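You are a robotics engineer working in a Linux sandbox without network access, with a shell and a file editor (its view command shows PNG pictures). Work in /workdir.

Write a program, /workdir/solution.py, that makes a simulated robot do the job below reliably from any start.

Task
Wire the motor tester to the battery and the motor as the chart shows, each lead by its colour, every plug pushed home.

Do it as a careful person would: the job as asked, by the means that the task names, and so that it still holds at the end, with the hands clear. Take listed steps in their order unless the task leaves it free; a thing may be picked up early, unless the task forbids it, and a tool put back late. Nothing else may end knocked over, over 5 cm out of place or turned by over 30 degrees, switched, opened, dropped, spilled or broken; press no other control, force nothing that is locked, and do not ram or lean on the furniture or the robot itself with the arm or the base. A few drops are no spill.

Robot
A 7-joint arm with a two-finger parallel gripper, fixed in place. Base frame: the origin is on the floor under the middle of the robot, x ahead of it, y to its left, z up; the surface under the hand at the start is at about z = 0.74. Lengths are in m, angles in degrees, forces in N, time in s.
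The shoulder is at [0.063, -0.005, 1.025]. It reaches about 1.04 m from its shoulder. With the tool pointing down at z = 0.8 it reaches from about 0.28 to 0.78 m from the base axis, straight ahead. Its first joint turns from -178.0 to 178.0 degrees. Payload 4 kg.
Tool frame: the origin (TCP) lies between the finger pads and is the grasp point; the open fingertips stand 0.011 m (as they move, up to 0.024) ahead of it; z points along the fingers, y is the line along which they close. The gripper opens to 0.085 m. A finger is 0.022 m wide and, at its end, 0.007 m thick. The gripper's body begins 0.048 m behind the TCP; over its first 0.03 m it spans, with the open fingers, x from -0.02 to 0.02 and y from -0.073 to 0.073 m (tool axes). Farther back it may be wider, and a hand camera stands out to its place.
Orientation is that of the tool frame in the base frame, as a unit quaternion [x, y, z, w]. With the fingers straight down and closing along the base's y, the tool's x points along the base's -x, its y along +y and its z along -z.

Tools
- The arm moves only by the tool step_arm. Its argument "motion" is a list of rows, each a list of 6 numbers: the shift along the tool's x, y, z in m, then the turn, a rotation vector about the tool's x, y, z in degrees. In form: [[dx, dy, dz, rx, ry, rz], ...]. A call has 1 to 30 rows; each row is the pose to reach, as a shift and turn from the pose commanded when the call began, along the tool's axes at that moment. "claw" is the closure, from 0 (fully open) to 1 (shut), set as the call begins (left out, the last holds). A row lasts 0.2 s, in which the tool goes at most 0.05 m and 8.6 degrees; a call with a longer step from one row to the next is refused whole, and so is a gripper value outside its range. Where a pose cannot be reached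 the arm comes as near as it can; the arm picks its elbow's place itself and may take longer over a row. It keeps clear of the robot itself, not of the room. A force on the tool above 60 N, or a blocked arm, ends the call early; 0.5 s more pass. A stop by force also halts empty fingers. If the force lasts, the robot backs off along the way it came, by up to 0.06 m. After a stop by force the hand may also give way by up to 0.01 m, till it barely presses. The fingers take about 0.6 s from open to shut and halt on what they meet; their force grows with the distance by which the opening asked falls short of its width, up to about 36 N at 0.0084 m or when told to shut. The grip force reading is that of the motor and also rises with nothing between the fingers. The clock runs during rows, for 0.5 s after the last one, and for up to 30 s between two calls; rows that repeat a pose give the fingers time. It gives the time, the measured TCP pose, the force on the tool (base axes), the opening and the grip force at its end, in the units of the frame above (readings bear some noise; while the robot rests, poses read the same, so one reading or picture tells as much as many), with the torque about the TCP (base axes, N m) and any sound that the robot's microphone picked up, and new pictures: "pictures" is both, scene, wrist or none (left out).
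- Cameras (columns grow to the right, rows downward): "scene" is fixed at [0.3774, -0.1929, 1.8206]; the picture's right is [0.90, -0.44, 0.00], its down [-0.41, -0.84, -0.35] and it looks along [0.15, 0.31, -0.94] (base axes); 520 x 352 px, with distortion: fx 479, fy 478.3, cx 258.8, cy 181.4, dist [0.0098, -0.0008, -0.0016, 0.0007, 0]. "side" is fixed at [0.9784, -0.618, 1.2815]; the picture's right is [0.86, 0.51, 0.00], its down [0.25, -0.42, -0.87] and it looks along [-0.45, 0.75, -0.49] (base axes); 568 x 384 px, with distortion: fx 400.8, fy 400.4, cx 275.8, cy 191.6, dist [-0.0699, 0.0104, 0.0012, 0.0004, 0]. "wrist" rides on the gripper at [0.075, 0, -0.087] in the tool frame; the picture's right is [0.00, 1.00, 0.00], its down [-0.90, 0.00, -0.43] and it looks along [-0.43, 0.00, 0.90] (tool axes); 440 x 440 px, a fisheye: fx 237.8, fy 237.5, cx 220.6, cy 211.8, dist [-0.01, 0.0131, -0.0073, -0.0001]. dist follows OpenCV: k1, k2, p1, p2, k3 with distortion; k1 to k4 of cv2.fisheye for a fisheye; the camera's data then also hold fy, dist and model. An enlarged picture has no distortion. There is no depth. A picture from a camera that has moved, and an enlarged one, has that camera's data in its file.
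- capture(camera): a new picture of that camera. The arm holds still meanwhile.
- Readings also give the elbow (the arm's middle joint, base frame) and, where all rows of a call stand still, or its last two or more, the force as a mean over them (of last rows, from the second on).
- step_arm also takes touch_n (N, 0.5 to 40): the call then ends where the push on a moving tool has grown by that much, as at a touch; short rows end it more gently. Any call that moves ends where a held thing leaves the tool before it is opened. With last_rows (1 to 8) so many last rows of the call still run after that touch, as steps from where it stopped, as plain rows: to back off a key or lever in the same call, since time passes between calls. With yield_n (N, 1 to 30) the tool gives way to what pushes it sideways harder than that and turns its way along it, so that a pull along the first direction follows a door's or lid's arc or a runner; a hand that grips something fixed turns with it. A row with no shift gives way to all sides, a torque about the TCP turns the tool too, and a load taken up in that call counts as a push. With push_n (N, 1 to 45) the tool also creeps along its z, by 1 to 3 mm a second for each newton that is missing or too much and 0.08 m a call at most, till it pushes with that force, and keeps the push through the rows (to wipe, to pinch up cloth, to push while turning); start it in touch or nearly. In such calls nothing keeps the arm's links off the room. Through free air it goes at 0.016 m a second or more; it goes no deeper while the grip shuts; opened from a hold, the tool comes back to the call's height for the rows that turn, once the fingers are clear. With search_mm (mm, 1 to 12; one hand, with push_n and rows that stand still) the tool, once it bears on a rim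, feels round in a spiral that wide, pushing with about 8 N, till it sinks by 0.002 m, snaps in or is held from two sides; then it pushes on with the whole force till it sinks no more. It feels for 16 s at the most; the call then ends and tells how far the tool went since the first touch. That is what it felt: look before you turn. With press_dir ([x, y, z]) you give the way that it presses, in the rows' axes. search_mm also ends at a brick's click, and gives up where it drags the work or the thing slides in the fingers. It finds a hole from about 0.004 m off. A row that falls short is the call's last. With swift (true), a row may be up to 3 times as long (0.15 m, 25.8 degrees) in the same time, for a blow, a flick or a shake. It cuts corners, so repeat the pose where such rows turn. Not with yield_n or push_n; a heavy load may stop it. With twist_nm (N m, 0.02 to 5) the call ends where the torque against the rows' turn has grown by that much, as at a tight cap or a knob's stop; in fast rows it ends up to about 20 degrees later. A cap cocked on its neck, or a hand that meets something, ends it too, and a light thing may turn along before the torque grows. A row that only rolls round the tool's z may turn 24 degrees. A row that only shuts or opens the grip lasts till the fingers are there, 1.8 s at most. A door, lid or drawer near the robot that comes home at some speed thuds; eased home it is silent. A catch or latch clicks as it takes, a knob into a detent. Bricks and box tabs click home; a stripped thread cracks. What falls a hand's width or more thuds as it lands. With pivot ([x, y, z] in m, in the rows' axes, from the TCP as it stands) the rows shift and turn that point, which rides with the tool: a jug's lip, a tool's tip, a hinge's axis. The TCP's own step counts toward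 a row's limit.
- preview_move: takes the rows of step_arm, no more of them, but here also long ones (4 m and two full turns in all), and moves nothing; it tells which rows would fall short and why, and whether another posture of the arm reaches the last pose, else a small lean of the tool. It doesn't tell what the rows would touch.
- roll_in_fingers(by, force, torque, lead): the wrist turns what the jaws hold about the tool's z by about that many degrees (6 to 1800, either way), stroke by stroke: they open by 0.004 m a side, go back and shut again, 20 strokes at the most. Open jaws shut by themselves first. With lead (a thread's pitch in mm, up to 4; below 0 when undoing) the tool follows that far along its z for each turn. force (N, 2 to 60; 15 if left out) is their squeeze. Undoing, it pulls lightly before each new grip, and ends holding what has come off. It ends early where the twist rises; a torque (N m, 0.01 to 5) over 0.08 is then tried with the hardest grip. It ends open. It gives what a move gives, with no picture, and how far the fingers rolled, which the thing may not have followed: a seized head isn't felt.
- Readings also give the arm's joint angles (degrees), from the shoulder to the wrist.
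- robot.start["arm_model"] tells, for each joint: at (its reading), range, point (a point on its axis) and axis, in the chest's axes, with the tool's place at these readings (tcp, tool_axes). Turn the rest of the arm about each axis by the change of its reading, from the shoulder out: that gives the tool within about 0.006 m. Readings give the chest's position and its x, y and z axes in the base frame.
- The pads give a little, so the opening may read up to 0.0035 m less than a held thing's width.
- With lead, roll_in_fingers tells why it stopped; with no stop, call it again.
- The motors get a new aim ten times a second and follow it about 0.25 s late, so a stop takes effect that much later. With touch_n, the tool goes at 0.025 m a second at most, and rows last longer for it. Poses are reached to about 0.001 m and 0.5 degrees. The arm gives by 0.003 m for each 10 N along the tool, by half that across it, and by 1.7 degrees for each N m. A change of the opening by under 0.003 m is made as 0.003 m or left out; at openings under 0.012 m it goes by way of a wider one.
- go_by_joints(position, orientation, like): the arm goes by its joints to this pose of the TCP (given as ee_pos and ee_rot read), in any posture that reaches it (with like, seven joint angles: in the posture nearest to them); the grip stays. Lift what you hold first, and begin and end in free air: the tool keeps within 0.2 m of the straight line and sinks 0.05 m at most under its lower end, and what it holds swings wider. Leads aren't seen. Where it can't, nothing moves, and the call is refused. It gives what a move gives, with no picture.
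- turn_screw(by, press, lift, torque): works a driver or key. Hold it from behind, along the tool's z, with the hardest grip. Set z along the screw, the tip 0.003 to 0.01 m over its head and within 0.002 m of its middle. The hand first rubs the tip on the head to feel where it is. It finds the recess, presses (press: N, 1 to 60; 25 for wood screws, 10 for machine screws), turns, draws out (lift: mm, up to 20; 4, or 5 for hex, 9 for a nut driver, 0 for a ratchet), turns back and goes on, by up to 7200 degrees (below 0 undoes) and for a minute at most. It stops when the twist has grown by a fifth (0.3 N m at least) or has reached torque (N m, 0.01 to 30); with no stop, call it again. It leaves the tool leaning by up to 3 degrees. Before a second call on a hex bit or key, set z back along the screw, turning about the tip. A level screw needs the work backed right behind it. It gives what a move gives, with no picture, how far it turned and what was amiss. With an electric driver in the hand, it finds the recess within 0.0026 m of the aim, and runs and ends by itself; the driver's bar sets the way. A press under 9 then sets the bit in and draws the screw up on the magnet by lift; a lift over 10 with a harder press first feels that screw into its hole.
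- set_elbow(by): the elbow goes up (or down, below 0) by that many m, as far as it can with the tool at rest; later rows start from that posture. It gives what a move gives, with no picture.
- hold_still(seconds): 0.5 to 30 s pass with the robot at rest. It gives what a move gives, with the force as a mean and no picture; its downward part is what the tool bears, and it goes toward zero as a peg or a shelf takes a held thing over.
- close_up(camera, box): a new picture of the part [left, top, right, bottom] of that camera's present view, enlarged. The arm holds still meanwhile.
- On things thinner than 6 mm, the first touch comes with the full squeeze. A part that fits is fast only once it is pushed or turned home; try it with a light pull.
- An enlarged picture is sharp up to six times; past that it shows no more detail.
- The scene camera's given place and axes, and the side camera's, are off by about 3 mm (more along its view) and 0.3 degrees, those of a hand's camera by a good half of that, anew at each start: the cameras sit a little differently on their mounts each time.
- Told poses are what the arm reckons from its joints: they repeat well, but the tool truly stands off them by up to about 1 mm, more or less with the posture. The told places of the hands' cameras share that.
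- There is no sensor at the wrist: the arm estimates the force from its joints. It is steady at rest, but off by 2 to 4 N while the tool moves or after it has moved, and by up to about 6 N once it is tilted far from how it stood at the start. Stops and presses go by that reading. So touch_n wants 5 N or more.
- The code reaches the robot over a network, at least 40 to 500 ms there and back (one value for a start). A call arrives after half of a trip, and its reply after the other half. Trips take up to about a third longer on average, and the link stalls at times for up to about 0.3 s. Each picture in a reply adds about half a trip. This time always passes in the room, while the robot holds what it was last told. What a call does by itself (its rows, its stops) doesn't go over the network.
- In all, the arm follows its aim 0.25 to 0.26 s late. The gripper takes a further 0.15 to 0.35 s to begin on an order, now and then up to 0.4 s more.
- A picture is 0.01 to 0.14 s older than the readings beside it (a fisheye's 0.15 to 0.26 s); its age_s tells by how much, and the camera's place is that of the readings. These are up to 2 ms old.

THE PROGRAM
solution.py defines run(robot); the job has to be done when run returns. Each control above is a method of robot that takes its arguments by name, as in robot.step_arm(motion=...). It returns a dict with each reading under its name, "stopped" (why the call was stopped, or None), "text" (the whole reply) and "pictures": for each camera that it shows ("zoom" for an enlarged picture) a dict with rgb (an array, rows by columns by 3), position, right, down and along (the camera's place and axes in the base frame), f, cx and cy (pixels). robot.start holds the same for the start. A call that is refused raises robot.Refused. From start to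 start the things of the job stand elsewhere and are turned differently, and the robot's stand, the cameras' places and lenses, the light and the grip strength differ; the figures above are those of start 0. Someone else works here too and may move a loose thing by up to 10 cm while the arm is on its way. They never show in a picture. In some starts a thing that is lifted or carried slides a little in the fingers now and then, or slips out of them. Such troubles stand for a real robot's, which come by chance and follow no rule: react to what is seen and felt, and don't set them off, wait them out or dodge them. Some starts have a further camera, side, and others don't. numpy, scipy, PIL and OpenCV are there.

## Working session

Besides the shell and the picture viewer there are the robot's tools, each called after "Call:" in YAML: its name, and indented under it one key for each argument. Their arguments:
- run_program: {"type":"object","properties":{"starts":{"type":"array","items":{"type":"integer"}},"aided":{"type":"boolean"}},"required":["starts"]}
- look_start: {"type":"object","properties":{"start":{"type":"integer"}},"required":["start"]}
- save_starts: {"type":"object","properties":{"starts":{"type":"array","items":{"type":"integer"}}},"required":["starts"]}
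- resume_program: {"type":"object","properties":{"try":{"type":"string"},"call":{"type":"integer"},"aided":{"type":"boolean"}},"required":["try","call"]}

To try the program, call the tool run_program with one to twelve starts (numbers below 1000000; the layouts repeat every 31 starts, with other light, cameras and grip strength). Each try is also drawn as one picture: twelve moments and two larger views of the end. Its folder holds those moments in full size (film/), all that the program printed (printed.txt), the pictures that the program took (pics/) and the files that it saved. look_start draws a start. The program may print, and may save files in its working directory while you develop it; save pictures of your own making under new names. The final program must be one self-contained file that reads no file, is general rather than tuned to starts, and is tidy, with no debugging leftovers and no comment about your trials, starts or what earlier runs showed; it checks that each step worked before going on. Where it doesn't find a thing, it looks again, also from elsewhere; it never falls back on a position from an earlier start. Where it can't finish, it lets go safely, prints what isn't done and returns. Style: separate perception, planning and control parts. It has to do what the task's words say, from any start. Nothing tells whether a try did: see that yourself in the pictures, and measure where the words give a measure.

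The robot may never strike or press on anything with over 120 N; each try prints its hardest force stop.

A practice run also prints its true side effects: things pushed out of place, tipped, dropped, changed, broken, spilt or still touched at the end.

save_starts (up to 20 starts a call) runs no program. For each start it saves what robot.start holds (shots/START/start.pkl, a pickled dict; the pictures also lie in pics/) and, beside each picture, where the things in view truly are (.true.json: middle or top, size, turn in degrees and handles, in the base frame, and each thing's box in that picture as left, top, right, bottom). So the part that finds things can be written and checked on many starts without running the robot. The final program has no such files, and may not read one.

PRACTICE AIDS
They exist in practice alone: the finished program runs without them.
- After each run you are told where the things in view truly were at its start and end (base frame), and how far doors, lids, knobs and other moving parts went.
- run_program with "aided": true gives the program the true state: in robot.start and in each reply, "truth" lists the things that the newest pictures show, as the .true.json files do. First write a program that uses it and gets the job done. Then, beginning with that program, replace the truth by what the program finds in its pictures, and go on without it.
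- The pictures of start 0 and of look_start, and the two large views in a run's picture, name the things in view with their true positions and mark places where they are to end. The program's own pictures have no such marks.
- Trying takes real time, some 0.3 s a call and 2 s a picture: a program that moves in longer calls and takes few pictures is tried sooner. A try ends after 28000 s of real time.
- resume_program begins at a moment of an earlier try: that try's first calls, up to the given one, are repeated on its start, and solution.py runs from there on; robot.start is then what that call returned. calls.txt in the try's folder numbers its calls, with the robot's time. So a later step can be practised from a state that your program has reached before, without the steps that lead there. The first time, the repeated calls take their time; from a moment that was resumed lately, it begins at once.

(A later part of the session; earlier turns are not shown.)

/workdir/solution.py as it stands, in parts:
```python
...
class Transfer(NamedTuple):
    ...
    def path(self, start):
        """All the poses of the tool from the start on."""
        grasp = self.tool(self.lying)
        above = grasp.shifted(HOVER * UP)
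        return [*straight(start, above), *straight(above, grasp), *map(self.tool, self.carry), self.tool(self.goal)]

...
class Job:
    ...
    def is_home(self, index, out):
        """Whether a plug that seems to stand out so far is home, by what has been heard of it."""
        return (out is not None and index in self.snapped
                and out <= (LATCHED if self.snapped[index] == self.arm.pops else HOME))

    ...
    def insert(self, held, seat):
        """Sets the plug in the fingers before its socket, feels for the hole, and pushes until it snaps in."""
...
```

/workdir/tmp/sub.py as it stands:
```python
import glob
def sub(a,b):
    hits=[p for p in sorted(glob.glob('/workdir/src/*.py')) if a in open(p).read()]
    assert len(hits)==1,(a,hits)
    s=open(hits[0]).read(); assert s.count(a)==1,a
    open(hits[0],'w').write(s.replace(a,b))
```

```bash
cd /workdir && python - <<'E'
import sys; sys.path.insert(0,'tmp')
from sub import sub
sub('''        seen = {k: [out for out in outs if out is not None] for k, outs in readings.items() if outs}
        medians = {k: np.median(outs) if outs else None for k, outs in seen.items()}
        return {k: out for k, out in medians.items() if not self.is_home(k, out)}
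''','''        faults = {}
        for k, outs in readings.items():
            seen = [out for out in outs if out is not None]
            present = len(seen) > (0 if k in self.snapped else len(outs) / 2)
            faults[k] = np.median(seen) if present else None
        return {k: out for k, out in faults.items() if readings[k] and not self.is_home(k, out)}
''')
E
cat src/*.py | awk 'length>120' | wc -l; cat src/*.py > solution.py; python -c "import solution; print('ok')"; cat src/1*.py src/20*.py src/21*.py src/22*.py
```

```text
0
ok
class Kinematics:
    """Forward and inverse kinematics of the arm, for batches of postures (degrees)."""

    def __init__(self, start):
        model = start["arm_model"]
        chest = np.array(start["chest position"])
        axes = np.array(start["chest axes"]).T
        self.zero = np.array(model["at"])
        self.low, self.high = np.array(model["range"]).T
        self.points = chest + np.array(model["point"]) @ axes.T
        self.axes = np.array([unit(axes @ a) for a in model["axis"]])
        self.tcp = chest + axes @ model["tcp"]
        self.tool = axes @ np.array(model["tool_axes"]).T
        self.skew = np.array([np.cross(np.eye(3), a) for a in self.axes])

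    def forward(self, q):
        """Tool position, tool axes, joint points and joint axes."""
        angle = np.radians(q - self.zero)[:, :, None, None]
        turns = np.eye(3) + np.sin(angle) * self.skew + (1 - np.cos(angle)) * (self.skew @ self.skew)
        R, t = np.tile(np.eye(3), (len(q), 1, 1)), np.zeros((len(q), 3))
        points, axes = np.zeros((2, len(q), 7, 3))
        for j in range(7):
            points[:, j], axes[:, j] = R @ self.points[j] + t, R @ self.axes[j]
            R = R @ turns[:, j]
            t = points[:, j] - R @ self.points[j]
        return R @ self.tcp + t, R @ self.tool, points, axes

    def solve(self, q, p, R, rounds):
        """Least-motion steps to the pose; gives the postures and whether they reach it."""
        for k in range(rounds + 1):
            at, tool, points, axes = self.forward(q)
            error = np.hstack([p - at, 0.3 * Rotation.from_matrix(R @ tool.transpose(0, 2, 1)).as_rotvec()])
            if k == rounds:
                return q, np.linalg.norm(error, axis=1) < 0.002
            J = np.concatenate([np.cross(axes, at[:, None] - points), 0.3 * axes], axis=2)
            J *= np.clip(self.margin(q) / 20, 0.15, 1)[:, :, None]
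            gram = J.transpose(0, 2, 1) @ J + 1e-4 * np.eye(6)
            step = np.degrees(J @ np.linalg.solve(gram, error[:, :, None]))[:, :, 0]
            step *= np.clip(self.margin(q) / 20, 0.15, 1)
            step /= np.maximum(1, np.abs(step).max(axis=1, keepdims=True) / 25)
            q = np.clip(q + step, self.low, self.high)

    def drift(self, q, offsets):
        """What takes the hand from where the readings put it to where it is, if they are off by the offsets."""
        p, R, _, _ = self.forward(np.array([q + offsets, q]))
        return Pose(p[0], R[0]).then(Pose(p[1], R[1]).inverse())

    def margin(self, q):
        return np.minimum(q - self.low, self.high - q)

    def postures(self, p, R):
        """Postures that reach the pose, with the elbow and the wrist set in different ways."""
        azimuth = math.degrees(math.atan2(p[1], p[0] - self.points[0, 0]))
        seeds = np.array([[azimuth + 0.6 * swing, 40, swing, 90, roll, bend, spin]
                          for swing in (0, -35, 35, -70, 70)
                          for roll, bend in ((-0.7 * swing, 60), (math.copysign(180, swing) - 0.7 * swing, -60))
                          for spin in (-120, 0, 120)], float)
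        q, reached = self.solve(np.clip(seeds, self.low + 10, self.high - 10), p, R, 25)
        q = q[reached]
        return q[[k for k in range(len(q)) if not (np.abs(q[:k] - q[k]).max(axis=1) < 15).any()]]


class Block(NamedTuple):
    """A box between two corners that are given in the frame of its pose."""
    pose: Pose
    low: np.ndarray
    high: np.ndarray

    def distance(self, points):
        local = self.pose.local(points)
        gaps = np.maximum(self.low - local, local - self.high)
        return np.linalg.norm(np.maximum(gaps, 0), axis=-1) + np.minimum(gaps.max(axis=-1), 0)

    def corners(self):
        return self.pose.apply(grid(*zip(self.low, self.high)))


def block(pose, x0, x1, y0, y1, z0, z1):
    """A block with its bounds in mm."""
    return Block(pose, np.array([x0, y0, z0]) * MM, np.array([x1, y1, z1]) * MM)


def clearance(points, blocks):
    return min((b.distance(points).min() for b in blocks), default=math.inf)


@functools.cache
def hand_points(opening):
    """Points on the outside of the fingers, the gripper's body and the cameras, in the tool frame."""
    half, points = opening / MM / 2, []
    for z in (23.5, 19.5, 13, 7, 1, -5, -10, -15, -20, -28, -36, -46, -58, -70, -82):
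        wide = np.interp(z, (-46, -36, -5, 1), (20, 14, 14, 11))
        outer = np.interp(z, (-82, -70, -20, -5, 19.5, 23.5), (45, 66, half + 33, half + 15, half + 14, half + 7))
        points.append(grid((-wide, 0, wide), (-outer, -half, half, outer), (z,)))
    points.append([[*(47 * level(angle)[:2]), z] for angle in range(0, 360, 30) for z in range(-95, -200, -25)])
    points.append(grid((-57, -33), (-15, 0, 15), (-75, -98, -122)))
    points.append(grid((60, 79, 98), (-20, 0, 20), (-78, -100, -122)))
    points.append(grid((35, 58, 82), (-47, -24, 0, 24, 47), (-128, -152, -175)))
    return np.vstack(points) * MM
# ======================================================================================
# Perception
# ======================================================================================

class View:
    """A picture with its camera; the camera's frame has x to the right, y down, z ahead."""

    def __init__(self, picture, joints=None):
        self.joints = joints
        axes = np.column_stack([picture[key] for key in ("right", "down", "along")])
        self.rgb = np.asarray(picture["rgb"])
        self.pose = Pose(np.array(picture["position"], float), Rotation.from_matrix(axes).as_matrix())
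        self.focal = np.array([picture["f"], picture.get("fy", picture["f"])], float)
        self.centre = np.array([picture["cx"], picture["cy"]], float)
        self.fisheye = picture["dist"] if picture.get("model") == "fisheye" else None

    def pixels(self, local):
        """Pixels of points that are given in the camera's frame."""
        xy, z = local[..., :2], local[..., 2:]
        if self.fisheye is None:
            return self.centre + self.focal * xy / np.maximum(z, 1e-6)
        r = np.maximum(np.linalg.norm(xy, axis=-1, keepdims=True), 1e-9)
        angle = np.arctan2(r, z)
        return self.centre + self.focal * xy / r * angle * np.polyval([*self.fisheye[::-1], 1], angle ** 2)

    def project(self, points):
        return self.pixels(self.pose.local(points))

    def inside(self, pixels, border=1):
        return ((pixels >= border) & (pixels < np.array(self.rgb.shape[1::-1]) - 1 - border)).all(axis=-1)

    def on_plane(self, pixels, z):
        """Where the rays of an undistorted picture meet the level z."""
        xy = (np.asarray(pixels, float) - self.centre) / self.focal
        rays = np.concatenate([xy, np.ones_like(xy[..., :1])], axis=-1) @ self.pose.R.T
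        return self.pose.p + rays * (z - self.pose.p[2]) / np.minimum(rays[..., 2:], -1e-6)

    def covered(self, blocks):
        """The mask of the pixels that the blocks hide."""
        mask = np.zeros(self.rgb.shape[:2], np.uint8)
        for corners in (b.corners() for b in blocks):
            if self.pose.local(corners)[:, 2].min() > 0.02:
                cv2.fillConvexPoly(mask, cv2.convexHull(self.project(corners).round().astype(np.int32)), 1)
        return mask > 0


def sample(image, pixels):
    """Bilinear samples at pixels of any shape."""
    flat = np.asarray(pixels, np.float32).reshape(-1, 2)
    padded = np.zeros((-(-len(flat) // 1024) * 1024, 2), np.float32)
    padded[:len(flat)] = flat
    values = cv2.remap(image, padded.reshape(-1, 1024, 2), None, cv2.INTER_LINEAR, borderMode=cv2.BORDER_REPLICATE)
    return values.reshape(-1, *image.shape[2:])[:len(flat)].reshape(*np.shape(pixels)[:-1], *image.shape[2:])


def disc(radius):
    size = 2 * max(1, round(radius)) + 1
    return cv2.getStructuringElement(cv2.MORPH_ELLIPSE, (size, size))


# ---- Sockets and devices ---------------------------------------------------------------

class Ring(NamedTuple):
    view: View
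    pixel: np.ndarray
    point: np.ndarray
    redness: float


def ring_outline(white, hole, radius):
    """The ellipse round a dark spot that has a white ring of about that radius, or None."""
    angles = np.linspace(0, 2 * np.pi, 48, endpoint=False)
    rays = np.column_stack([np.cos(angles), np.sin(angles)])
    reach = np.linspace(0, 1.7 * radius, 70)
    profiles = sample(white, hole + rays[:, None] * reach[:, None])
    outline = []
    for ray, profile in zip(rays, profiles):
        fallen = np.flatnonzero((profile < 0.8 * np.maximum.accumulate(profile))
                                & (np.maximum.accumulate(profile) > 1.15 * profile[0] + 5))
        if len(fallen):
            top = profile[:fallen[0]].argmax()
            half = (profile[top] + profile[fallen[0]:fallen[0] + 8].min()) / 2
            k = top + np.argmax(profile[top:] < half)
            outline.append(hole + ray * np.interp(half, profile[[k, k - 1]], reach[[k, k - 1]]))
    outline = kept = np.array(outline, np.float32)
    for tolerance in (0.2, 0.1, 0.06, 0.05):
        if len(kept) < 32:
            return None
        centre, axes, angle = cv2.fitEllipse(kept)
        half_axes = np.maximum(np.array(axes) / 2, 1e-3)
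        offsets = (outline - centre) @ on_table(0, 0, angle, 0).R[:2, :2] / half_axes
        kept = outline[np.abs(np.linalg.norm(offsets, axis=1) - 1) < tolerance]
    if len(kept) < 36 or np.linalg.norm(hole - centre) > 0.25 * half_axes.max():
        return None
    return np.array(centre), half_axes


def find_rings(view):
    """The white rings of the sockets in an enlarged picture."""
    height = TABLE + DEVICES["tester"]["sockets"][0][2] * MM

    def expected_radius(pixel):
        return view.focal[0] * RING_RADIUS / view.pose.local(view.on_plane(pixel, height))[2]

    white = cv2.GaussianBlur(view.rgb.min(axis=2).astype(np.float32), (0, 0), 0.7)
    radius = np.clip(expected_radius(np.array(white.shape[::-1]) / 2), 6, 60)
    smooth = cv2.GaussianBlur(white, (0, 0), radius / 12)
    pits = cv2.morphologyEx(smooth, cv2.MORPH_CLOSE, disc(0.55 * radius)) - smooth
    pits = cv2.GaussianBlur(pits, (0, 0), radius / 10)
    rows, cols = np.nonzero((pits > 14) & (pits == cv2.dilate(pits, disc(0.4 * radius))))
    rings = []
    for k in np.argsort(-pits[rows, cols])[:150]:
        hole = np.array([cols[k], rows[k]], float)
        radius = expected_radius(hole)
        found = ring_outline(white, hole, radius) if radius > 5 and view.inside(hole, radius) else None
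        if found is None or not 0.75 < found[1].max() / radius < 1.3:
            continue
        if all(np.linalg.norm(found[0] - ring.pixel) > radius for ring in rings):
            around = found[0] + 1.3 * found[1].max() * unit(grid((-1, -0.4, 0.4, 1), (-1, -0.4, 0.4, 1)))
            red, green, _ = np.median(sample(view.rgb, around), axis=0)
            rings.append(Ring(view, found[0], view.on_plane(found[0], height), (red - green) / (red + green + 20)))
    return rings


def socket_places(name):
    return np.array(DEVICES[name]["sockets"], float) * MM


def match_device(name, rings, needed):
    """The device's pose from the spacing of its sockets, and the rings that are left over."""
    model, best = socket_places(name), None
    points = np.array([ring.point for ring in rings]).reshape(-1, 3) * [1, 1, 0]
    for (i, first), (j, second) in itertools.permutations(enumerate(rings), 2):
        span = points[j] - points[i]
        if name == "battery":
            plausible = first.redness > second.redness + 0.2
        else:
            plausible = np.cross(points[i] - first.view.pose.p, span)[2] < 0
        for a, b in itertools.combinations(range(len(model)), 2):
            if not plausible or abs(np.linalg.norm(span) / (model[b, 0] - model[a, 0]) - 1) > 0.07:
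                continue
            origin = (points[i] + points[j]) / 2 - unit(span) * (model[a, 0] + model[b, 0]) / 2
            pose = on_table(*origin[:2], heading_of(span), TABLE)
            gaps = np.linalg.norm((pose.apply(model) * [1, 1, 0])[:, None] - points, axis=2)
            misses = np.minimum(gaps.min(axis=1), 5 * MM)
            if (misses < 5 * MM).sum() >= needed and (best is None or misses.sum() < best[0]):
                best = misses.sum(), pose, [r for r, gap in zip(rings, gaps.min(axis=0)) if gap > 12 * MM]
    return (None, rings) if best is None else best[1:]


def match_covered_battery(tester, rings):
    """The pose of a battery that stands square beside the tester and shows only one socket, or None."""
    rings = [ring for ring in rings if tester.local(ring.point)[0] < -0.12]
    counts = [sum(np.linalg.norm(ring.point - other.point) < 12 * MM for other in rings) for ring in rings]
    if max(counts, default=0) < 2:
        return None
    ring = rings[np.argmax(counts)]
    origin = ring.point - tester.R @ socket_places("battery")[0 if ring.redness > 0.3 else 1]
    return Pose(np.array([*origin[:2], TABLE]), tester.R)


def match_devices(rings, lenient):
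    """Rough poses of the three devices, or None."""
    poses = {}
    for name, needed in (("tester", 4), ("battery", 2), ("motor", 3)):
        poses[name], rings = match_device(name, rings, needed)
    if lenient and poses["tester"] and not poses["battery"]:
        poses["battery"] = match_covered_battery(poses["tester"], rings)
    return poses if all(poses.values()) else None


class Calibration(NamedTuple):
    """How far the joints' readings are off, and the camera from its given place on the hand."""
    joints: np.ndarray
    camera: Pose

    def corrected(self, kinematics, view):
        return kinematics.drift(view.joints, self.joints).then(view.pose).then(self.camera)


def refine_devices(rough, rings, kinematics):
    """The device poses and the calibration that fit the sightings of the sockets best.

    Also gives, for each device, the number of its sockets whose places two sightings or more bear out.
    """
    sightings = [(name, place, ring) for name, pose in rough.items() for place in socket_places(name) for ring in rings
                 if np.linalg.norm((ring.point - pose.apply(place))[:2]) < 15 * MM]

    def unpack(x):
        poses = {name: on_table(*(pose.p[:2] + MM * d[:2]), heading_of(pose.R[:, 0]) + d[2], TABLE + MM * d[3])
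                 for (name, pose), d in zip(rough.items(), x[13:].reshape(-1, 4))}
        return poses, Calibration(x[:7], Pose(MM * x[7:10], Rotation.from_rotvec(x[10:13], degrees=True).as_matrix()))

    def misses(x):
        poses, calibration = unpack(x)
        cameras = {view: calibration.corrected(kinematics, view) for view in {ring.view for ring in rings}}
        local = [cameras[ring.view].local(poses[name].apply(place)) for name, place, ring in sightings]
        return np.array([(ring.view.pixels(p) - ring.pixel) * p[2] / ring.view.focal
                         for p, (_, _, ring) in zip(local, sightings)]).reshape(-1, 2)

    def residuals(x):
        poses = unpack(x)[0]
        askew = heading_of(poses["tester"].R.T @ poses["battery"].R[:, 0])
        return np.concatenate([misses(x).ravel() / (0.25 * MM), x / spread, [askew]])

    spread = np.array([0.1] * 7 + [1.5] * 3 + [0.15] * 3 + [30, 30, 20, 0.3] * len(rough))
    x = 0 * spread
    for tolerance in (2 * MM, 1 * MM):
        x = least_squares(residuals, x, loss="soft_l1", max_nfev=60).x
        sightings = [sighting for sighting, miss in zip(sightings, misses(x)) if np.linalg.norm(miss) < tolerance]
    counts = Counter((name, place[0]) for name, place, _ in sightings)
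    return *unpack(x), Counter(name for (name, _), count in counts.items() if count >= 2)
```

```bash
cd /workdir && cat src/23*.py src/24*.py src/30*.py
```

```text
# ---- Colours ---------------------------------------------------------------------------

HUES = {"red": (-45, 14), "orange": (14, 67), "yellow": (67, 112), "blue": (-150, -60)}
LYING = TABLE + PLUG_RADIUS
FINGER_ROW = 0.06


def balanced(rgb):
    """The picture's colours in units of its plain, light background."""
    pixels = rgb[::3, ::3].reshape(-1, 3).astype(np.float32)
    high, low = pixels.max(axis=1), pixels.min(axis=1)
    plain = (low > 0.45 * high) & (high > 0.55 * np.percentile(high, 90))
    return rgb.astype(np.float32) / np.maximum(np.median(pixels[plain] if plain.any() else pixels, axis=0), 1)


def ramp(values, zero, one):
    return np.clip((values - zero) / (one - zero), 0, 1)


def shades(colours):
    """For each lead's colour, for the pins' gold and for any colour, how much each pixel shows it (0 to 1)."""
    colours = cv2.GaussianBlur(colours, (0, 0), 0.7)
    red, green, blue = np.moveaxis(colours, 2, 0)
    light = colours.max(axis=2)
    purity = np.hypot(red - green, green - blue) / (light + 0.15)
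    hue = np.degrees(np.arctan2(green - blue, red - green))
    coloured = ramp(purity, 0.16, 0.34)
    maps = {name: coloured * ramp(np.minimum(hue - low, high - hue), -4, 4) for name, (low, high) in HUES.items()}
    plain = ((light > 0.6) & (purity < 0.12)).astype(np.float32)
    size = (max(light.shape) // 4 | 1,) * 2
    light = light * (cv2.blur(plain, size) + 0.02) / (cv2.blur(light * plain, size) + 0.02)
    maps["black"] = ramp(light, 0.7, 0.5) * (1 - coloured)
    maps["gold"] = np.maximum(ramp(purity, 0.08, 0.2) * ramp(np.abs(hue - 78), 40, 25), ramp(light, 1.15, 1.3))
    maps["any"] = np.maximum(coloured, maps["black"])
    return {name: values.astype(np.float32) for name, values in maps.items()}


class Sight:
    """What a view shows of the leads."""

    def __init__(self, view, colours=None):
        self.view = view
        self.maps = shades(balanced(view.rgb) if colours is None else colours)

    def shows(self, name, points):
        pixels = self.view.project(points)
        return sample(self.maps[name], pixels) * self.view.inside(pixels)


def from_above(tiles, frame, half_size):
    """Joins pictures taken from one place into a sight straight down on the area round the frame's origin."""
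    eye = tiles[0].pose.p
    focal = (eye[2] - LYING) / (0.7 * MM)
    width, height = (2 * np.array(half_size) / (0.7 * MM)).astype(int)
    offset = frame.local(eye)[:2] * [1, -1] / (0.7 * MM)
    view = View(dict(rgb=np.ones((height, width, 3), np.float32), position=eye, f=focal,
                     right=frame.R[:, 0], down=-frame.R[:, 1], along=-UP,
                     cx=width / 2 + offset[0], cy=height / 2 + offset[1]))
    points = view.on_plane(np.dstack(np.meshgrid(np.arange(width), np.arange(height))), LYING)
    for tile in sorted(tiles, key=lambda tile: tile.focal[0]):
        pixels = tile.project(points)
        inside = tile.inside(pixels, 2) & (pixels[..., 1] < tile.centre[1] + FINGER_ROW * tile.focal[1])
        view.rgb[inside] = sample(balanced(tile.rgb), pixels[inside])
    return Sight(view, view.rgb)


# ---- Plugs and cables ------------------------------------------------------------------

class Piece(NamedTuple):
    """A plug's body or as long a piece of cable: its front, the way it points, and how well that fits the pictures."""
    front: np.ndarray
    axis: np.ndarray
    radius: float = PLUG_RADIUS
    match: float = 1.0

    def at(self, along):
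        return self.front + along * self.axis

    @property
    def middle(self):
        return self.at(-BODY_LENGTH / 2)

    @property
    def pitch(self):
        return math.degrees(math.asin(self.axis[2]))

    @property
    def is_plug(self):
        return self.radius == PLUG_RADIUS

    def turned_round(self):
        return self._replace(front=self.at(-BODY_LENGTH), axis=-self.axis)


def mirrored(half):
    """An outline from one of its sides."""
    return np.vstack([half, np.array(half) * [1, -1, 1, -1, 1, 1]])


# Points on outlines: along and across (mm), the outward way, the depth of an end face, and the weight.
PIN = mirrored([(s, 2, 0, 1, 0, 0.6) for s in (4, 7, 10, 13)] + [(16, 0.3, 1, 0, 0, 1.2)])
FRONT = mirrored([(0, 3.4, 1, 0, 4.4, 0.8), (0, 4.6, 1, 0, 3.3, 0.8)])
BODY = mirrored([(s, 5.9, 0, 1, 0, 1) for s in np.linspace(-25.5, -2, 7)])
REAR = mirrored([(-27.5, 4.9, -1, 0, -3, 0.8), (-32, 3.2, 0, 1, 0, 0.7), (-35, 2.7, 0, 1, 0, 0.7),
                 (-40, 2, 0, 1, 0, 0.5), (-44, 2, 0, 1, 0, 0.5)])
SHOULDER = mirrored([(s, 5.9, 0, 1, 0, 1) for s in (-20, -22.5, -25)]
                    + [(-27.2, 4.9, -1, 0, -1.5, 2), (-31, 3.3, 0, 1, 0, 1), (-34, 2.8, 0, 1, 0, 1)])
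CABLE = mirrored([(s, 2, 0, 1, 0, 1) for s in np.linspace(-23.5, -4, 7)])


def outline_of(colour, radius):
    """The parts of the outline of a plug or a cable, each with its colour."""
    return [(colour, np.vstack([FRONT, BODY, REAR])), ("gold", PIN)] if radius == PLUG_RADIUS else [(colour, CABLE)]


def outline_match(sight, outline, fronts, axes, gaps):
    """For each pose of a piece, the contrast (up to 1) across its outline, sampled at the gaps (mm) from it."""
    rays = unit(fronts - BODY_LENGTH / 2 * axes - sight.view.pose.p)
    across = np.cross(axes, rays)
    slant = np.abs((axes * rays).sum(axis=1)) / np.linalg.norm(across, axis=1)
    total = 0
    for name, part in outline:
        s, y, out_s, out_y, depth, weight = part.T
        for gap, sign in itertools.product(gaps, (-1, 1)):
            step = gap if sign > 0 else -np.minimum(gap, np.where(out_s, gap, np.abs(y) - 0.6))
            along = s + step * out_s + slant[:, None] * depth
            points = along[..., None] * axes[:, None] + (y + step * out_y)[:, None] * unit(across)[:, None]
            total = total - sign * sight.shows(name, fronts[:, None] + MM * points) @ weight
    return total / len(gaps) / sum(part[:, 5].sum() for _, part in outline)


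def climb(score, start, steps, halvings):
    """The parameters with the best score near the start, and that score; score takes a batch."""
    moves = grid(*[(0, -step, step) if step else (0,) for step in steps])
    best = np.array(start, float)
    for _ in range(halvings + 1):
        for _ in range(12):
            values = score(best + moves)
            best = best + moves[values.argmax()]
            if values.argmax() == 0:
                break
        moves = moves / 2
    return best, values.max()


def fronts_and_axes(middles, headings, pitches):
    heading, pitch = np.radians(headings), np.radians(pitches)
    axes = np.stack([np.cos(heading) * np.cos(pitch), np.sin(heading) * np.cos(pitch), np.sin(pitch)], axis=-1)
    return middles + BODY_LENGTH / 2 * axes, axes


def thickness_of(sight, colour, hidden):
    """How far (m) each pixel lies within a thing of that colour; hidden blocks and bulky things count as nothing."""
    view = sight.view
    solid = cv2.morphologyEx((sight.maps[colour] > 0.5).astype(np.uint8), cv2.MORPH_CLOSE, disc(1))
    solid[view.covered(hidden)] = 0
    pixel = view.pose.local(view.on_plane(np.array(solid.shape[::-1]) / 2, LYING))[2] / view.focal[0]
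    thickness = cv2.distanceTransform(solid, cv2.DIST_L2, 5) * pixel
    off_bulk = cv2.distanceTransform((thickness < 12 * MM).astype(np.uint8), cv2.DIST_L2, 5) * pixel
    return thickness * (off_bulk > 18 * MM)


def spread_out(points, spacing):
    """Those of the points that are not within the spacing of an earlier one that is kept."""
    kept = []
    while len(points):
        kept.append(points[0])
        points = points[np.linalg.norm(points - points[0], axis=1) > spacing]
    return np.array(kept).reshape(-1, 3)


def find_plugs(sight, colour, hidden):
    """The plugs of a colour that a sight shows, taken to lie flat; the best match comes first."""
    thickness = thickness_of(sight, colour, hidden)
    rows, cols = np.nonzero(thickness > 3.6 * MM)
    pixels = np.column_stack([cols, rows])[np.argsort(-thickness[rows, cols])]
    seeds = spread_out(sight.view.on_plane(pixels, LYING), 3 * MM)[:500]
    x = np.array([[*seed, heading, 0] for seed in seeds for heading in range(0, 360, 10)]).reshape(-1, 5)

    def score(x, gaps=(1.2, 2.6)):
        return outline_match(sight, outline_of(colour, PLUG_RADIUS), *fronts_and_axes(x[:, :3], *x[:, 3:].T), gaps)

    values, found = score(x, gaps=(3,)) if len(x) else np.zeros(1), []
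    while values.max() > 0.3 and len(found) < 16:
        start = x[values.argmax()]
        values[(np.linalg.norm(x[:, :3] - start[:3], axis=1) < 8 * MM) & (np.abs(wrap(x[:, 3] - start[3])) < 45)] = 0
        best, match = climb(score, start, (2 * MM, 2 * MM, 0, 5, 0), 2)
        found.append(Piece(*fronts_and_axes(best[:3], *best[3:]), match=match))
    return distinct([plug for plug in found if plug.match > 0.5])


def distinct(plugs):
    """The plugs by their match, without those that are a poorer sighting of another."""
    plugs = sorted(plugs, key=lambda plug: -plug.match)
    return [plug for k, plug in enumerate(plugs)
            if all(np.linalg.norm(plug.middle - other.middle) > 28 * MM for other in plugs[:k])]


def find_cable(sight, colour, hidden):
    """The fairly straight pieces of a lead's cable that a sight shows, taken to lie flat."""
    thickness = thickness_of(sight, colour, hidden)
    rows, cols = np.nonzero(thickness > 1.2 * MM)
    points = sight.view.on_plane(np.column_stack([cols, rows]), TABLE + CABLE_RADIUS)
    found = []
    for seed in spread_out(points, 8 * MM):
        near = points[np.linalg.norm(points - seed, axis=1) < 14 * MM]
        if len(near) > 10:
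            (across, along), ways = np.linalg.eigh(np.cov(near[:, :2].T))
            if across < (1.6 * MM) ** 2 and along > (6 * MM) ** 2:
                front, axis = fronts_and_axes(near.mean(axis=0), heading_of(ways[:, 1]), 0)
                match = outline_match(sight, outline_of(colour, CABLE_RADIUS), front[None], axis[None], gaps=(2, 4))[0]
                found.append(Piece(front, axis, CABLE_RADIUS, match))
    return [piece for piece in found if piece.match > 0.55]


def fit_piece(sights, colour, piece):
    """The piece's pose in space from sights that were taken from different places."""
    frame = on_table(*piece.middle[:2], heading_of(piece.axis), TABLE + piece.radius)
    outline = outline_of(colour, piece.radius)

    def poses(x):
        return fronts_and_axes(frame.apply(x[..., :3] * MM), heading_of(piece.axis) + x[..., 3], x[..., 4])

    def score(*gaps):
        return lambda x: np.mean([outline_match(sight, outline, *poses(x), gaps) for sight in sights], axis=0)

    slide, aside = (1, 0) if piece.is_plug else (0, 14)
    starts = grid((0,), np.arange(-aside, aside + 1, 2), np.arange(0, 2.5 * aside + 1, 4), (0,), (0,))
    best = starts[(score(2.6)(starts) - np.linalg.norm(starts, axis=1) / 200).argmax()]
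    best, _ = climb(score(1.2, 2.6), best, (1.5 * slide, 1.5, 4, 4, 8 * slide), 1)
    best, match = climb(score(0.4, 0.9, 1.6), best, (0.5 * slide, 0.5, 1.5, 1.5, 4 * slide), 2)
    if best[2] < 1.5:
        best, match = climb(score(0.4, 0.9, 1.6), best * [1, 1, 0, 1, 0], (0.5 * slide, 0.5, 0, 1.5, 0), 2)
    return Piece(*poses(best), piece.radius, match)


def stand_out(sight, colour, seat):
    """How far the plug in a socket stands out from home, or None if no plug of that colour is in it."""
    outs = np.arange(-3, 16, 0.25) * MM
    fronts, axes = seat.front - outs[:, None] * seat.axis, np.tile(seat.axis, (len(outs), 1))
    values = outline_match(sight, [(colour, SHOULDER)], fronts, axes, gaps=(0.6, 1.2, 2))
    return outs[values.argmax()] if values.max() > 0.3 else None


# ---- Leads -----------------------------------------------------------------------------

SURE = 0.65
LONGEST_HOP = 55 * MM


class Lead(NamedTuple):
    """A lead as it lies. Of its two ends a seated one comes first, and one that is not seen is guessed."""
    ends: np.ndarray
    plugs: dict  # the loose plugs that are seen, by the number of their end
    loose: tuple  # the numbers of the ends that are not seated
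    pieces: list  # the plugs and pieces of cable by which it may be taken
    arcs: np.ndarray  # how far along the lead each piece lies from the two ends

    def shows(self, end):
        return end in self.plugs and self.plugs[end].match > SURE

    def middles(self):
        return np.array([piece.middle for piece in self.pieces]).reshape(-1, 3)

    def touches(self, points):
        """Whether the points lie on or by the lead, as seen from above."""
        tree = KDTree(np.vstack([self.middles(), self.ends])[:, :2])
        return tree.query(points[..., :2], distance_upper_bound=15 * MM)[0] < math.inf

    def near(self, end):
        """The lead with only those pieces that are close to an end."""
        kept = np.flatnonzero(self.arcs[:, end] < 0.08)
        return self._replace(pieces=[self.pieces[k] for k in kept], arcs=self.arcs[kept])


def trace_lead(plugs, cable, root):
    """Links a lead's loose plugs and the root of its seated end, if any, with the pieces of its cable."""
    loose = (0, 1) if root is None else (1,)
    plugs = dict(zip(loose, distinct(plugs)))
    pieces = [*plugs.values(), *cable]
    points = np.array([root] * loose[0] + [piece.middle for piece in pieces])
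    gaps = np.linalg.norm(points[:, None, :2] - points[:, :2], axis=2)
    ways = shortest_path(np.where(gaps < LONGEST_HOP, gaps, 0), directed=False)
    linked = np.where(ways < 1.5 * LEAD_LENGTH, ways, -1)
    known = loose[0] + len(plugs)
    first = 0 if known else linked[(linked >= 0).sum(axis=1).argmax()].argmax()
    ends = [first, 1 if known == 2 else linked[first].argmax()]
    near = ways[loose[0]:, ends].min(axis=1, keepdims=True)
    far = np.maximum(np.maximum(linked, gaps)[loose[0]:, ends], LEAD_LENGTH - near)
    arcs = np.where(ways[loose[0]:, ends] == near, near, far)
    off_plugs = gaps[loose[0]:, loose[0]:known].min(axis=1, initial=math.inf)
    kept = [k for k, piece in enumerate(pieces) if near[k, 0] < LEAD_LENGTH
            and (piece.match > SURE if piece.is_plug else off_plugs[k] > 38 * MM)]
    return Lead(points[ends], plugs, loose, [pieces[k] for k in kept], arcs[kept])


# ---- The chart -------------------------------------------------------------------------

def read_chart(views, plane):
    """The colours of the lines that leave the chart's sockets from left to right, and their middle's x; or None.

    The sockets stand in the order of those on the bench: battery, tester, motor.
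    """
    sights, readings = [Sight(view) for view in views], []
    across = np.arange(-0.36, 0.36, MM)
    for slope, height in itertools.product(np.arange(-0.16, 0.17, 0.04), np.arange(0.06, 0.3, 3 * MM)):
        points = plane.apply(np.column_stack([across, 0 * across, height + slope * across]))
        ink = np.max([[sight.shows(colour, points) for colour in COLOURS] for sight in sights], axis=0)
        edges = np.flatnonzero(np.diff(ink.sum(axis=0) > 0.5, prepend=False, append=False)).reshape(-1, 2)
        edges = [(a, b) for a, b in edges if 2 <= b - a <= 18]
        lines = [COLOURS[ink[:, a:b].sum(axis=1).argmax()] for a, b in edges]
        for k in range(len(lines) - 9):
            row = tuple(lines[k:k + 10])
            if sorted(row[2:7]) == sorted(row[:2] + row[7:]) == sorted(COLOURS):
                readings.append((row, across[(edges[k][0] + edges[k + 9][1]) // 2]))
    for row, count in Counter(row for row, _ in readings).items():
        if count >= 8 and count > 0.8 * len(readings):
            return row, np.median([middle for _, middle in readings])
    return None


# ======================================================================================
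# Planning
# ======================================================================================

TRAVEL_HEIGHT = TABLE + 0.29
HOVER = 0.075
WRIST_BACK = 0.285
WRIST_REACH = 0.68
POLE = np.array([-0.08, 0.0])


def by_cost(plans):
    return sorted(plans, key=lambda plan: plan.cost)


class Route(NamedTuple):
    """The way to a goal: by the joints to a pose high over the table, and from there straight down."""
    high: Pose
    posture: np.ndarray
    goal: Pose
    cost: float


class Reach:
    """Finds postures and routes for the arm."""

    def __init__(self, kinematics):
        self.kinematics = kinematics
        self.shoulder = kinematics.points[1] * [1, 0, 1]

    def high_pose(self, pose):
        """The pose over this one from which the arm can swing without meeting anything."""
        p = np.array([*pose.p[:2], max(pose.p[2], TRAVEL_HEIGHT)])
        for _ in range(round((p[2] - pose.p[2]) / 0.01)):
            wrist = p - WRIST_BACK * pose.R[:, 2] - self.shoulder
            if np.linalg.norm(wrist) > WRIST_REACH:
                p -= 0.01 * unit(wrist * [1, 1, 0])
        return Pose(p, pose.R)

    def ease(self, q):
        """How far the postures are from the joints' limits, the stand's pole and the table (about degrees)."""
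        elbow = self.kinematics.forward(q)[2][:, 3]
        return np.min([self.kinematics.margin(q).min(axis=1),
                       300 * (np.linalg.norm(elbow[:, :2] - POLE, axis=1) - 0.13),
                       300 * (elbow[:, 0] - POLE[0] - 0.04),
                       100 * (elbow[:, 2] - TABLE - 0.2)], axis=0)

    def follow(self, q, poses):
        """The postures at the end of a path, and their least ease on the way."""
        least = self.ease(q)
        for pose in poses:
            q, reached = self.kinematics.solve(q, *pose, rounds=2)
            least = np.where(reached, np.minimum(least, self.ease(q)), -math.inf)
        return q, least

    def routes(self, now, goal, onward=()):
        """Routes to the goal in postures that can go on along the onward poses."""
        q, high = self.kinematics.postures(*goal), self.high_pose(goal)
        if not len(q):
            return []
        top, ease = self.follow(q, straight(goal, high, step=0.05))
        ease = np.minimum(ease, self.follow(q, onward)[1])
        costs = np.maximum(0, 20 - ease) + 0.03 * np.abs(top - now).max(axis=1) + 0.03 * np.abs(q[:, 2])
        return [Route(high, top[k], goal, costs[k]) for k in np.flatnonzero(ease > 4)]


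def plan_view(reach, now, mount, eye, target, heading):
    """Routes that bring the camera to about the eye, with its side of the hand to about the heading."""
    routes = []
    for inward in (0.0, 0.06, -0.06, 0.12, 0.18):
        place = eye - inward * unit(eye * [1, 1, 0])
        ray = target - place
        for turn in (0, 15, -15, 30, -30):
            slant = math.degrees(math.atan2(ray @ level(heading + turn), -ray[2]))
            axes = hand_axes(heading + turn, np.clip(0, slant - 5, slant + 20))
            routes += [route._replace(cost=route.cost + 0.1 * abs(turn) + 100 * abs(inward))
                       for route in reach.routes(now, Pose(place - axes @ mount.p, axes))]
        if len(routes) > 5 and min(route.cost for route in routes) < 15:
            break
    return routes
```

```bash
cd /workdir && cat src/31*.py
```

```text
# ---- The bench -------------------------------------------------------------------------

# About where the chart leans behind the tester, in the tester's frame.
CHART_PLANE = Pose(np.array([0, 0.09, 0]), Rotation.from_euler("x", -36, degrees=True).as_matrix())


class Socket(NamedTuple):
    device: str
    seat: Piece

    @property
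    def upright(self):
        return self.seat.pitch < -45


class Bench:
    """The devices, the chart behind them, the colour that belongs in each socket, and the sockets that are done."""

    def __init__(self, poses):
        self.frame = poses["tester"]
        self.facing = heading_of(self.frame.R[:, 1])
        self.devices = [block(pose, *b[:4], 0, b[4]) for name, pose in poses.items() for b in DEVICES[name]["blocks"]]
        self.chart = self.frame.then(CHART_PLANE)
        self.sockets = [Socket(name, Piece(poses[name].apply(place), poses[name].R @ DEVICES[name]["inward"]))
                        for name in ("battery", "tester", "motor") for place in socket_places(name)]
        self.wiring = ()
        self.seated = set()

    def name(self, index):
        return f"{self.wiring[index]} plug for the {self.sockets[index].device}"

    def without(self, index):
        """The bench as it is with this socket empty."""
        bench = copy.copy(self)
        bench.seated = self.seated - {index}
        return bench

    def fixtures(self):
        """Blocks round the devices and the seated plugs."""
        seats = [self.sockets[k].seat for k in self.seated]
        return self.devices + [block(frame_of(state_of(seat)), -48, 0, -6.5, 6.5, -6.5, 6.5) for seat in seats]

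    def obstacles(self):
        return self.fixtures() + [block(self.chart, -245, 245, -12, 200, 0, 340)]

    def sockets_of(self, colour):
        return [socket for socket, wanted in zip(self.sockets, self.wiring) if wanted == colour]

    def partner(self, index):
        """The socket for the other end of the same lead."""
        return next(k for k, wanted in enumerate(self.wiring) if wanted == self.wiring[index] and k != index)

    def side(self, colour):
        """1 for a lead that runs from the tester to the right, -1 for one that runs to the left."""
        return np.sign(sum(self.frame.local(socket.seat.front)[0] for socket in self.sockets_of(colour)))

    def root(self, colour):
        """Where a lead's cable leaves its seated plug, or None."""
        return next((self.sockets[k].seat.at(SLEEVE_END) for k in self.seated if self.wiring[k] == colour), None)

    def open_colours(self):
        return [colour for colour in COLOURS if sum(self.wiring[k] == colour for k in self.seated) < 2]

    def under(self, sockets, places):
        """How deep the places lie within the part of the table that leads in these sockets come to cover."""
        span = [self.frame.local(socket.seat.front)[0] for socket in sockets if not socket.upright]
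        x, y, _ = np.moveaxis(self.frame.local(places), -1, 0)
        return np.min([x - min(span) + 0.045, max(span) + 0.045 - x, y + 0.125], axis=0)


# ---- Taking and carrying ---------------------------------------------------------------

SETBACK = 4 * MM
CARRY_HEIGHT = TABLE + 0.085
PLUG_POINTS = MM * np.vstack([grid((0, -14, -28, -36), (-6, 6), (-6, 6)), [[8, 0, 0], [16, 0, 0]]])


def state_of(piece):
    """The place of a piece's front, its heading, its pitch and its roll."""
    return np.array([*piece.front, heading_of(piece.axis), piece.pitch, 0])


def frame_of(state):
    """A piece's frame: the origin at its front, x along it, z down."""
    return Pose(state[:3], hand_axes(*state[3:]))


def by_way_of(*states):
    """The states after the first, in steps that the arm makes in a row."""
    way = []
    for a, b in itertools.pairwise(states):
        n = max(1, math.ceil(np.linalg.norm(b[:3] - a[:3]) / 0.02), math.ceil(np.linalg.norm(b[3:] - a[3:]) / 6))
        way += list(np.linspace(a, b, n + 1)[1:])
    return way


def placed(state, place, height):
    """The state moved to that height over the place."""
    return np.array([*place[:2], height, *state[3:]])


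class Grip(NamedTuple):
    """How a piece is taken: the hand's tilt, its opening, and how far the pads reach below the piece's axis."""
    tilt: float
    opening: float
    sink: float

    def tool(self):
        """The tool's pose in the piece's frame."""
        sin, cos = math.sin(math.radians(self.tilt)), math.cos(math.radians(self.tilt))
        p = [-SETBACK - PAD_HALF_WIDTH * cos - PAD_END * sin, 0, self.sink - PAD_HALF_WIDTH * sin - PAD_END * cos]
        return Pose(np.array(p), Rotation.from_euler("y", self.tilt, degrees=True).as_matrix())


class Transfer(NamedTuple):
    """A way to take a piece of a lead from where it lies to a goal; the states are those of the piece."""
    grip: Grip
    lying: np.ndarray
    carry: list
    goal: np.ndarray
    cost: float

    def tool(self, state):
        return frame_of(state).then(self.grip.tool())

    def lookouts(self):
        """Two poses over the piece, from which the camera sees it from its left and from its right."""
        outward = abs(wrap(self.lying[3] - heading_of(self.lying))) < 60
        axes = hand_axes(self.lying[3], self.grip.tilt if outward else min(self.grip.tilt, 25))
        middle = frame_of(self.lying).apply([-BODY_LENGTH / 2, 0, 0])
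        return [Pose(middle - axes @ [0.024, side, 0.127], axes) for side in (-0.04, 0.04)]

    def path(self, start):
        """All the poses of the tool from the start on."""
        grasp = self.tool(self.lying)
        above = grasp.shifted(HOVER * UP)
        return [*straight(start, above), *straight(above, grasp), *map(self.tool, self.carry), self.tool(self.goal)]

    def way_back(self):
        """The poses of the tool from the end of the carry back to just over where the piece lay."""
        return [*map(self.tool, self.carry[::-1]), self.tool(self.lying).shifted(3 * MM * UP)]

    def is_clear(self, obstacles):
        """Whether the hand and what it holds keep off the obstacles."""
        held = np.concatenate([frame_of(state).apply(PLUG_POINTS) for state in self.carry[2:]])
        return (clearance(held, obstacles) > 4 * MM
                and hand_clearance(map(self.tool, self.carry), 12 * MM, obstacles) > 2 * MM
                and hand_clearance([*self.lookouts(), self.tool(self.goal)], self.grip.opening, obstacles) > 1.5 * MM)


class Errand(NamedTuple):
    """A piece of a lead, and a function that gives the transfers for it from a sighting of it and the sights."""
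    piece: Piece
    plan: Callable
    cost: float = 0.0


def hand_clearance(poses, opening, obstacles):
    return clearance(np.concatenate([pose.apply(hand_points(opening)) for pose in poses]), obstacles)


def clutter(sights, colour, piece, grip):
    """How much of the table under the fingers, and of the piece itself, other things cover (0 to 1)."""
    frame, half = frame_of(state_of(piece)), grip.opening / 2 / MM
    offsets = (max(5, piece.radius / MM + 2), *(half + np.array([0, 2.5, 5, 7.5, 11])))
    sides = grid(np.arange(-11, 12, 2), (-1, 1), offsets)
    tips = np.column_stack([MM * sides[:, 0], MM * sides[:, 1] * sides[:, 2], np.full(len(sides), PAD_END)])
    tips = frame.then(grip.tool()).apply(tips) * [1, 1, 0] + (piece.middle[2] - piece.radius / 3) * UP
    body = frame.apply(MM * grid(np.arange(-36, 0, 2), (-1.5, 1.5), (-piece.radius / MM / 2,)))
    others = [name for name in COLOURS if name != colour]
    covered = [sight.shows("any", tips).mean() + sum(sight.shows(name, body).mean() for name in others)
               for sight in sights if sight.view.inside(sight.view.project(piece.middle))]
    return np.mean(covered or 0)


def grips_for(piece, colour, sights, obstacles, tilts):
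    """The grips that the obstacles leave room for, each with its cost."""
    frame, found = frame_of(state_of(piece)), []
    for tilt, tilt_cost in tilts:
        options = []
        for opening, opening_cost in ((20 * MM, 0), (16 * MM, 3)) if piece.is_plug else ((14 * MM, 0),):
            grip = Grip(tilt, opening, 4.7 * MM)
            lowest = frame.then(grip.tool()).apply(hand_points(opening))[:, 2].min()
            grip = grip._replace(sink=grip.sink - excess(TABLE + 0.15 * piece.radius, lowest))
            grasp = frame.then(grip.tool())
            descent = [grasp.shifted(height * UP) for height in (0, 0.02, 0.045, HOVER)]
            room = hand_clearance(descent, opening, obstacles)
            if room > 2 * MM:
                cost = tilt_cost + opening_cost + excess(6, room / MM) + 200 * clutter(sights, colour, piece, grip)
                options.append((cost, grip))
        found += sorted(options)[:1]
    return found


def plan_takes(reach, now, errands, sights, limit):
    """Routes to the first lookouts of the better transfers for the errands, each with its errand and transfer."""
    options, least = [], math.inf
    for errand in errands:
        for transfer in errand.plan(errand.piece, sights) if errand.cost < least else ():
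            cost = errand.cost + transfer.cost
            if transfer.cost < limit and cost < least:
                first, second = transfer.lookouts()
                for route in reach.routes(now, first, straight(first, second) + transfer.path(second)):
                    options.append((route._replace(cost=route.cost + cost), errand, transfer))
                    least = min(least, route.cost + cost)
    return options


def best_transfer(reach, joints, pose, transfers, limit):
    """The best of the transfers that the arm can make from where it is at a cost within the limit, or None."""
    best, least = None, limit
    for transfer in transfers:
        cost = transfer.cost + 0.1 * abs(wrap(transfer.lying[3] - heading_of(pose.R[:, 0])))
        if cost < least:
            ease = reach.follow(joints[None], transfer.path(pose))[1][0]
            if ease > 2 and cost + excess(20, ease) < least:
                best, least = transfer, cost + excess(20, ease)
    return best


# ---- Plugging --------------------------------------------------------------------------

def plan_plugging(bench, colour, socket, far_end, plug, sights):
    """Transfers, the best first, that take a plug to a socket without a twist in its lead, whose far end is given."""
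    obstacles = bench.obstacles()
    if socket.upright:
        tilts = ((45, 0), (35, 4), (55, 4))
        ends = [(bench.facing + turn, -90, 0, abs(turn - 135) / 15) for turn in range(60, 271, 30)]
    else:
        tilts = ((10, 0), (25, 3), (40, 8))
        ends = [(heading_of(socket.seat.axis), 0, roll, abs(roll) / 3) for roll in (0, -15, 15)]
    lying, chord = state_of(plug), heading_of(plug.front - far_end)
    lying[3] = chord + wrap(lying[3] - chord)
    chord += wrap(heading_of(socket.seat.front - far_end) - chord)
    slackened = plug.front + 0.02 * unit(far_end - plug.front) * (bench.root(colour) is not None)
    before, transfers = socket.seat.at(-PIN_LENGTH - 9 * MM), []
    for grip_cost, grip in grips_for(plug, colour, sights, obstacles, tilts):
        for heading, pitch, roll, end_cost in ends:
            seat = np.array([*socket.seat.front, chord + wrap(heading - chord), pitch, roll])
            for height in (CARRY_HEIGHT, CARRY_HEIGHT + 0.04):
                carry = by_way_of(lying, placed(lying, slackened, height), placed(seat, before, height),
                                  placed(seat, before, before[2]))
                transfer = Transfer(grip, lying, carry, seat, grip_cost + end_cost)
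                if transfer.is_clear(obstacles):
                    transfers.append(transfer)
                    break
    return by_cost(transfers)


def plan_regrips(reach, now, bench, index, out):
    """Routes to over a plug that stands out of its socket, each with a transfer whose way back leads to the table."""
    socket, colour = bench.sockets[index], bench.wiring[index]
    far_end = bench.sockets[bench.partner(index)].seat.at(SLEEVE_END)
    x = bench.frame.local(0.75 * socket.seat.front + 0.25 * far_end)[0]
    place = bench.frame.apply([x, -0.18, PLUG_RADIUS])
    laid, options = Piece(place, unit((place - far_end) * [1, 1, 0])), []
    for transfer in plan_plugging(bench, colour, socket, far_end, laid, []):
        grasp = transfer.tool(transfer.goal).shifted(-out * socket.seat.axis)
        above = grasp.shifted(HOVER * UP)
        options += [(route._replace(cost=route.cost + transfer.cost), grasp, transfer)
                    for route in reach.routes(now, above, straight(above, grasp) + transfer.way_back())]
    return options


def plan_order(bench, leads):
    """The order of the sockets, such that no lead is in the way of a later plug.

    Leads between front sockets come first, the nearest to the devices before the others. The arches up to the
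    battery come last, the inner one before the outer one.
    """
    def depth(colour):
        return -bench.frame.local(leads[colour].ends)[:, 1].mean() if colour in leads else math.inf

    upright = [k for k, socket in enumerate(bench.sockets) if socket.upright]
    arched = [bench.wiring[k] for k in upright]
    colours = sorted((colour for colour in COLOURS if colour not in arched), key=depth) + arched
    return [k for colour in colours for k, wanted in enumerate(bench.wiring)
            if wanted == colour and k not in upright] + upright[::-1]


def end_for(bench, index, lead):
    """The loose end of a lead that lies best for a socket."""
    first, second = (socket.seat.front for socket in bench.sockets_of(bench.wiring[index]))
    outward = bench.sockets[index].seat.front - (first + second) / 2
    return max(lead.loose, key=lambda end: lead.ends[end] @ outward)


def ends_to_clear(bench, index, leads):
    """The loose ends, each with its colour, that seating this socket's lead would cover, tangle or hem in."""
    colour = bench.wiring[index]
    lead, ends = leads[colour], []
    if bench.root(colour) is not None:
        return ends
    for name, other in leads.items():
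        if name != colour:
            ends += [(name, end) for end in other.loose if bench.under(bench.sockets_of(colour), other.ends[end]) > 0]
            crossing = lead.touches(other.middles())
            if crossing.any() and bench.side(name) != bench.side(colour):
                ends.append((name, min(other.loose, key=lambda end: other.arcs[crossing, end].min())))
    last = 1 - end_for(bench, index, lead)
    if not (lead.shows(last) and grips_for(lead.plugs[last], colour, [], bench.obstacles(), [(10, 0)])):
        ends.append((colour, last))
    return ends


# ---- Dragging --------------------------------------------------------------------------

DRAG_HEIGHT = TABLE + 0.06


def parking_cost(bench, sights, colour, places):
    """How bad the places are for a plug to lie at: among other leads, by the devices, astray, or hard to reach."""
    crowd = 0
    for sight in sights:
        others = cv2.blur(sum(sight.maps[name] for name in COLOURS if name != colour), (101, 101))
        pixels = sight.view.project(places)
        crowd = np.maximum(crowd, sample(others, pixels) * sight.view.inside(pixels))
    room = np.min([b.distance(places) for b in bench.fixtures()], axis=0)
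    x, y, _ = np.moveaxis(bench.frame.local(places), -1, 0)
    radius = np.linalg.norm(places[..., :2], axis=-1)
    return (200 * crowd + 600 * excess(0.07, room) + 300 * excess(bench.under(bench.sockets, places), -0.03)
            + 200 * excess(y, -0.03) + 1000 * excess(-0.25, y) + 150 * excess(0, bench.side(colour) * (x + 0.03))
            + 300 * (excess(radius, 0.72) + excess(0.38, radius)))


def crossing_cost(bench, leads, colour, starts, ends):
    """How bad it is for a lead to run along these lines: over a device, over other leads, or by their plugs."""
    line = starts + np.multiply.outer(np.linspace(0, 1, 13), ends - starts)
    cost = 20 * (np.min([b.distance(line).min(axis=0) for b in bench.devices], axis=0) < 5 * MM)
    for name, other in leads.items():
        if name != colour:
            cost += (40 if bench.side(name) != bench.side(colour) else 6) * other.touches(line).any(axis=0)
            for plug in other.plugs.values():
                cost += 12 * (np.linalg.norm(line - plug.middle, axis=-1).min(axis=0) < 0.03)
    return cost


def trailing(end, arc, handle, goals, root):
    """Where a loose end comes to lie if the lead is taken, at the arc's length from it, to the goals."""
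    gaps = np.linalg.norm(end - goals, axis=1, keepdims=True) + 1e-6
    towed = goals + (end - goals) * np.minimum(1, max(arc, np.linalg.norm(end - handle)) / gaps)
    ahead = end - handle if root is None else arc * unit((goals - root) * [1, 1, 0])
    stiff = ramp(arc, 0.12, 0.04)
    return stiff * (goals + ahead) + (1 - stiff) * towed


def plan_shift(bench, colour, shift, piece, sights):
    """Transfers, the best first, that lift a piece of a lead and lay it down shifted, in line with a seated end."""
    obstacles, root, turn, transfers = bench.obstacles(), bench.root(colour), 0, []
    if root is not None:
        askew = wrap(heading_of(piece.axis) - heading_of(piece.middle - root))
        turn = wrap(heading_of(piece.middle + shift - root) - heading_of(piece.middle - root))
        turn -= askew if piece.is_plug else wrap(2 * askew) / 2
    for way in (piece, piece.turned_round()):
        lying, height = state_of(way), max(DRAG_HEIGHT, way.front[2] + 0.03)
        front = way.middle + shift + BODY_LENGTH / 2 * level(lying[3] + turn)
        goal = np.array([*front[:2], TABLE + way.radius + 4 * MM, lying[3] + turn, 0, 0])
        carry = by_way_of(lying, placed(lying, lying, height), placed(goal, goal, height), goal)
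        transfers += [Transfer(grip, lying, carry, goal, cost)
                      for cost, grip in grips_for(way, colour, sights, obstacles, ((0, 0), (20, 6), (40, 12)))]
    return by_cost(transfer for transfer in transfers if transfer.is_clear(obstacles))


def plan_drags(bench, leads, colour, end, sights, tried):
    """Errands, the best first, that bring an end of a lead into the open; places that were tried count as worse."""
    lead, root, steps = leads[colour], bench.root(colour), np.arange(-0.24, 0.25, 0.02)
    shifts, handles = grid(steps, steps, (0,)), lead.middles()
    goals = handles[:, None] + shifts
    if not len(handles):
        return []
    costs = 0.5 * parking_cost(bench, sights, colour, goals) + 40 * np.linalg.norm(shifts, axis=1)
    costs += (30 * lead.arcs[:, end] + 15 * tries_at(tried, handles))[:, None]
    if root is not None and lead.shows(end) and lead.plugs[end].axis @ (lead.ends[end] - root) < 0:
        costs[[not piece.is_plug for piece in lead.pieces]] += 60  # only the plug's own turn undoes a kink
    costs[bench.frame.local(goals)[..., 1] < -0.28] = math.inf
    for k, place in enumerate(lead.ends):
        arcs, after = lead.arcs[:, k, None], place
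        if k in lead.loose:
            after = np.array([trailing(place, *case, root) for case in zip(arcs[:, 0], handles, goals)])
            costs += parking_cost(bench, sights, colour, after)
            costs += 600 * excess(0.05, np.linalg.norm(after - place, axis=2)) * (k == end)
            if root is not None and any(socket.upright for socket in bench.sockets_of(colour)):
                wrist = np.linalg.norm((after - WRIST_BACK * math.sqrt(0.5) * unit(after - root))[..., :2], axis=-1)
                costs += 300 * (excess(0.43, wrist) + excess(wrist, WRIST_REACH))
        else:
            slack = np.maximum(arcs - 0.02, np.linalg.norm(handles - place, axis=1, keepdims=True))
            costs[np.linalg.norm(goals - place, axis=2) > slack] = math.inf
        costs += 100 * excess(0.6 * arcs, np.linalg.norm(goals - after, axis=2))
        costs += crossing_cost(bench, leads, colour, goals, after)
    costs += 0.5 * crossing_cost(bench, leads, colour, goals, handles[:, None])
    return by_cost(Errand(piece, functools.partial(plan_shift, bench, colour, shifts[row.argmin()]), row.min())
                   for piece, row in zip(lead.pieces, costs) if row.min() < math.inf)


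def tries_at(tried, places):
    """How often the hand has reached for each of the places."""
    return (np.linalg.norm(places[..., None, :] - np.reshape(tried, (-1, 3)), axis=-1) < 0.02).sum(axis=-1)
```

```bash
cd /workdir && cp -r src tmp/src_v5b && cp solution.py tmp/solution_v5b.py && tail -5 solution.py
```

```text
        self.rise()


def run(robot):
    Job(robot).run()
```

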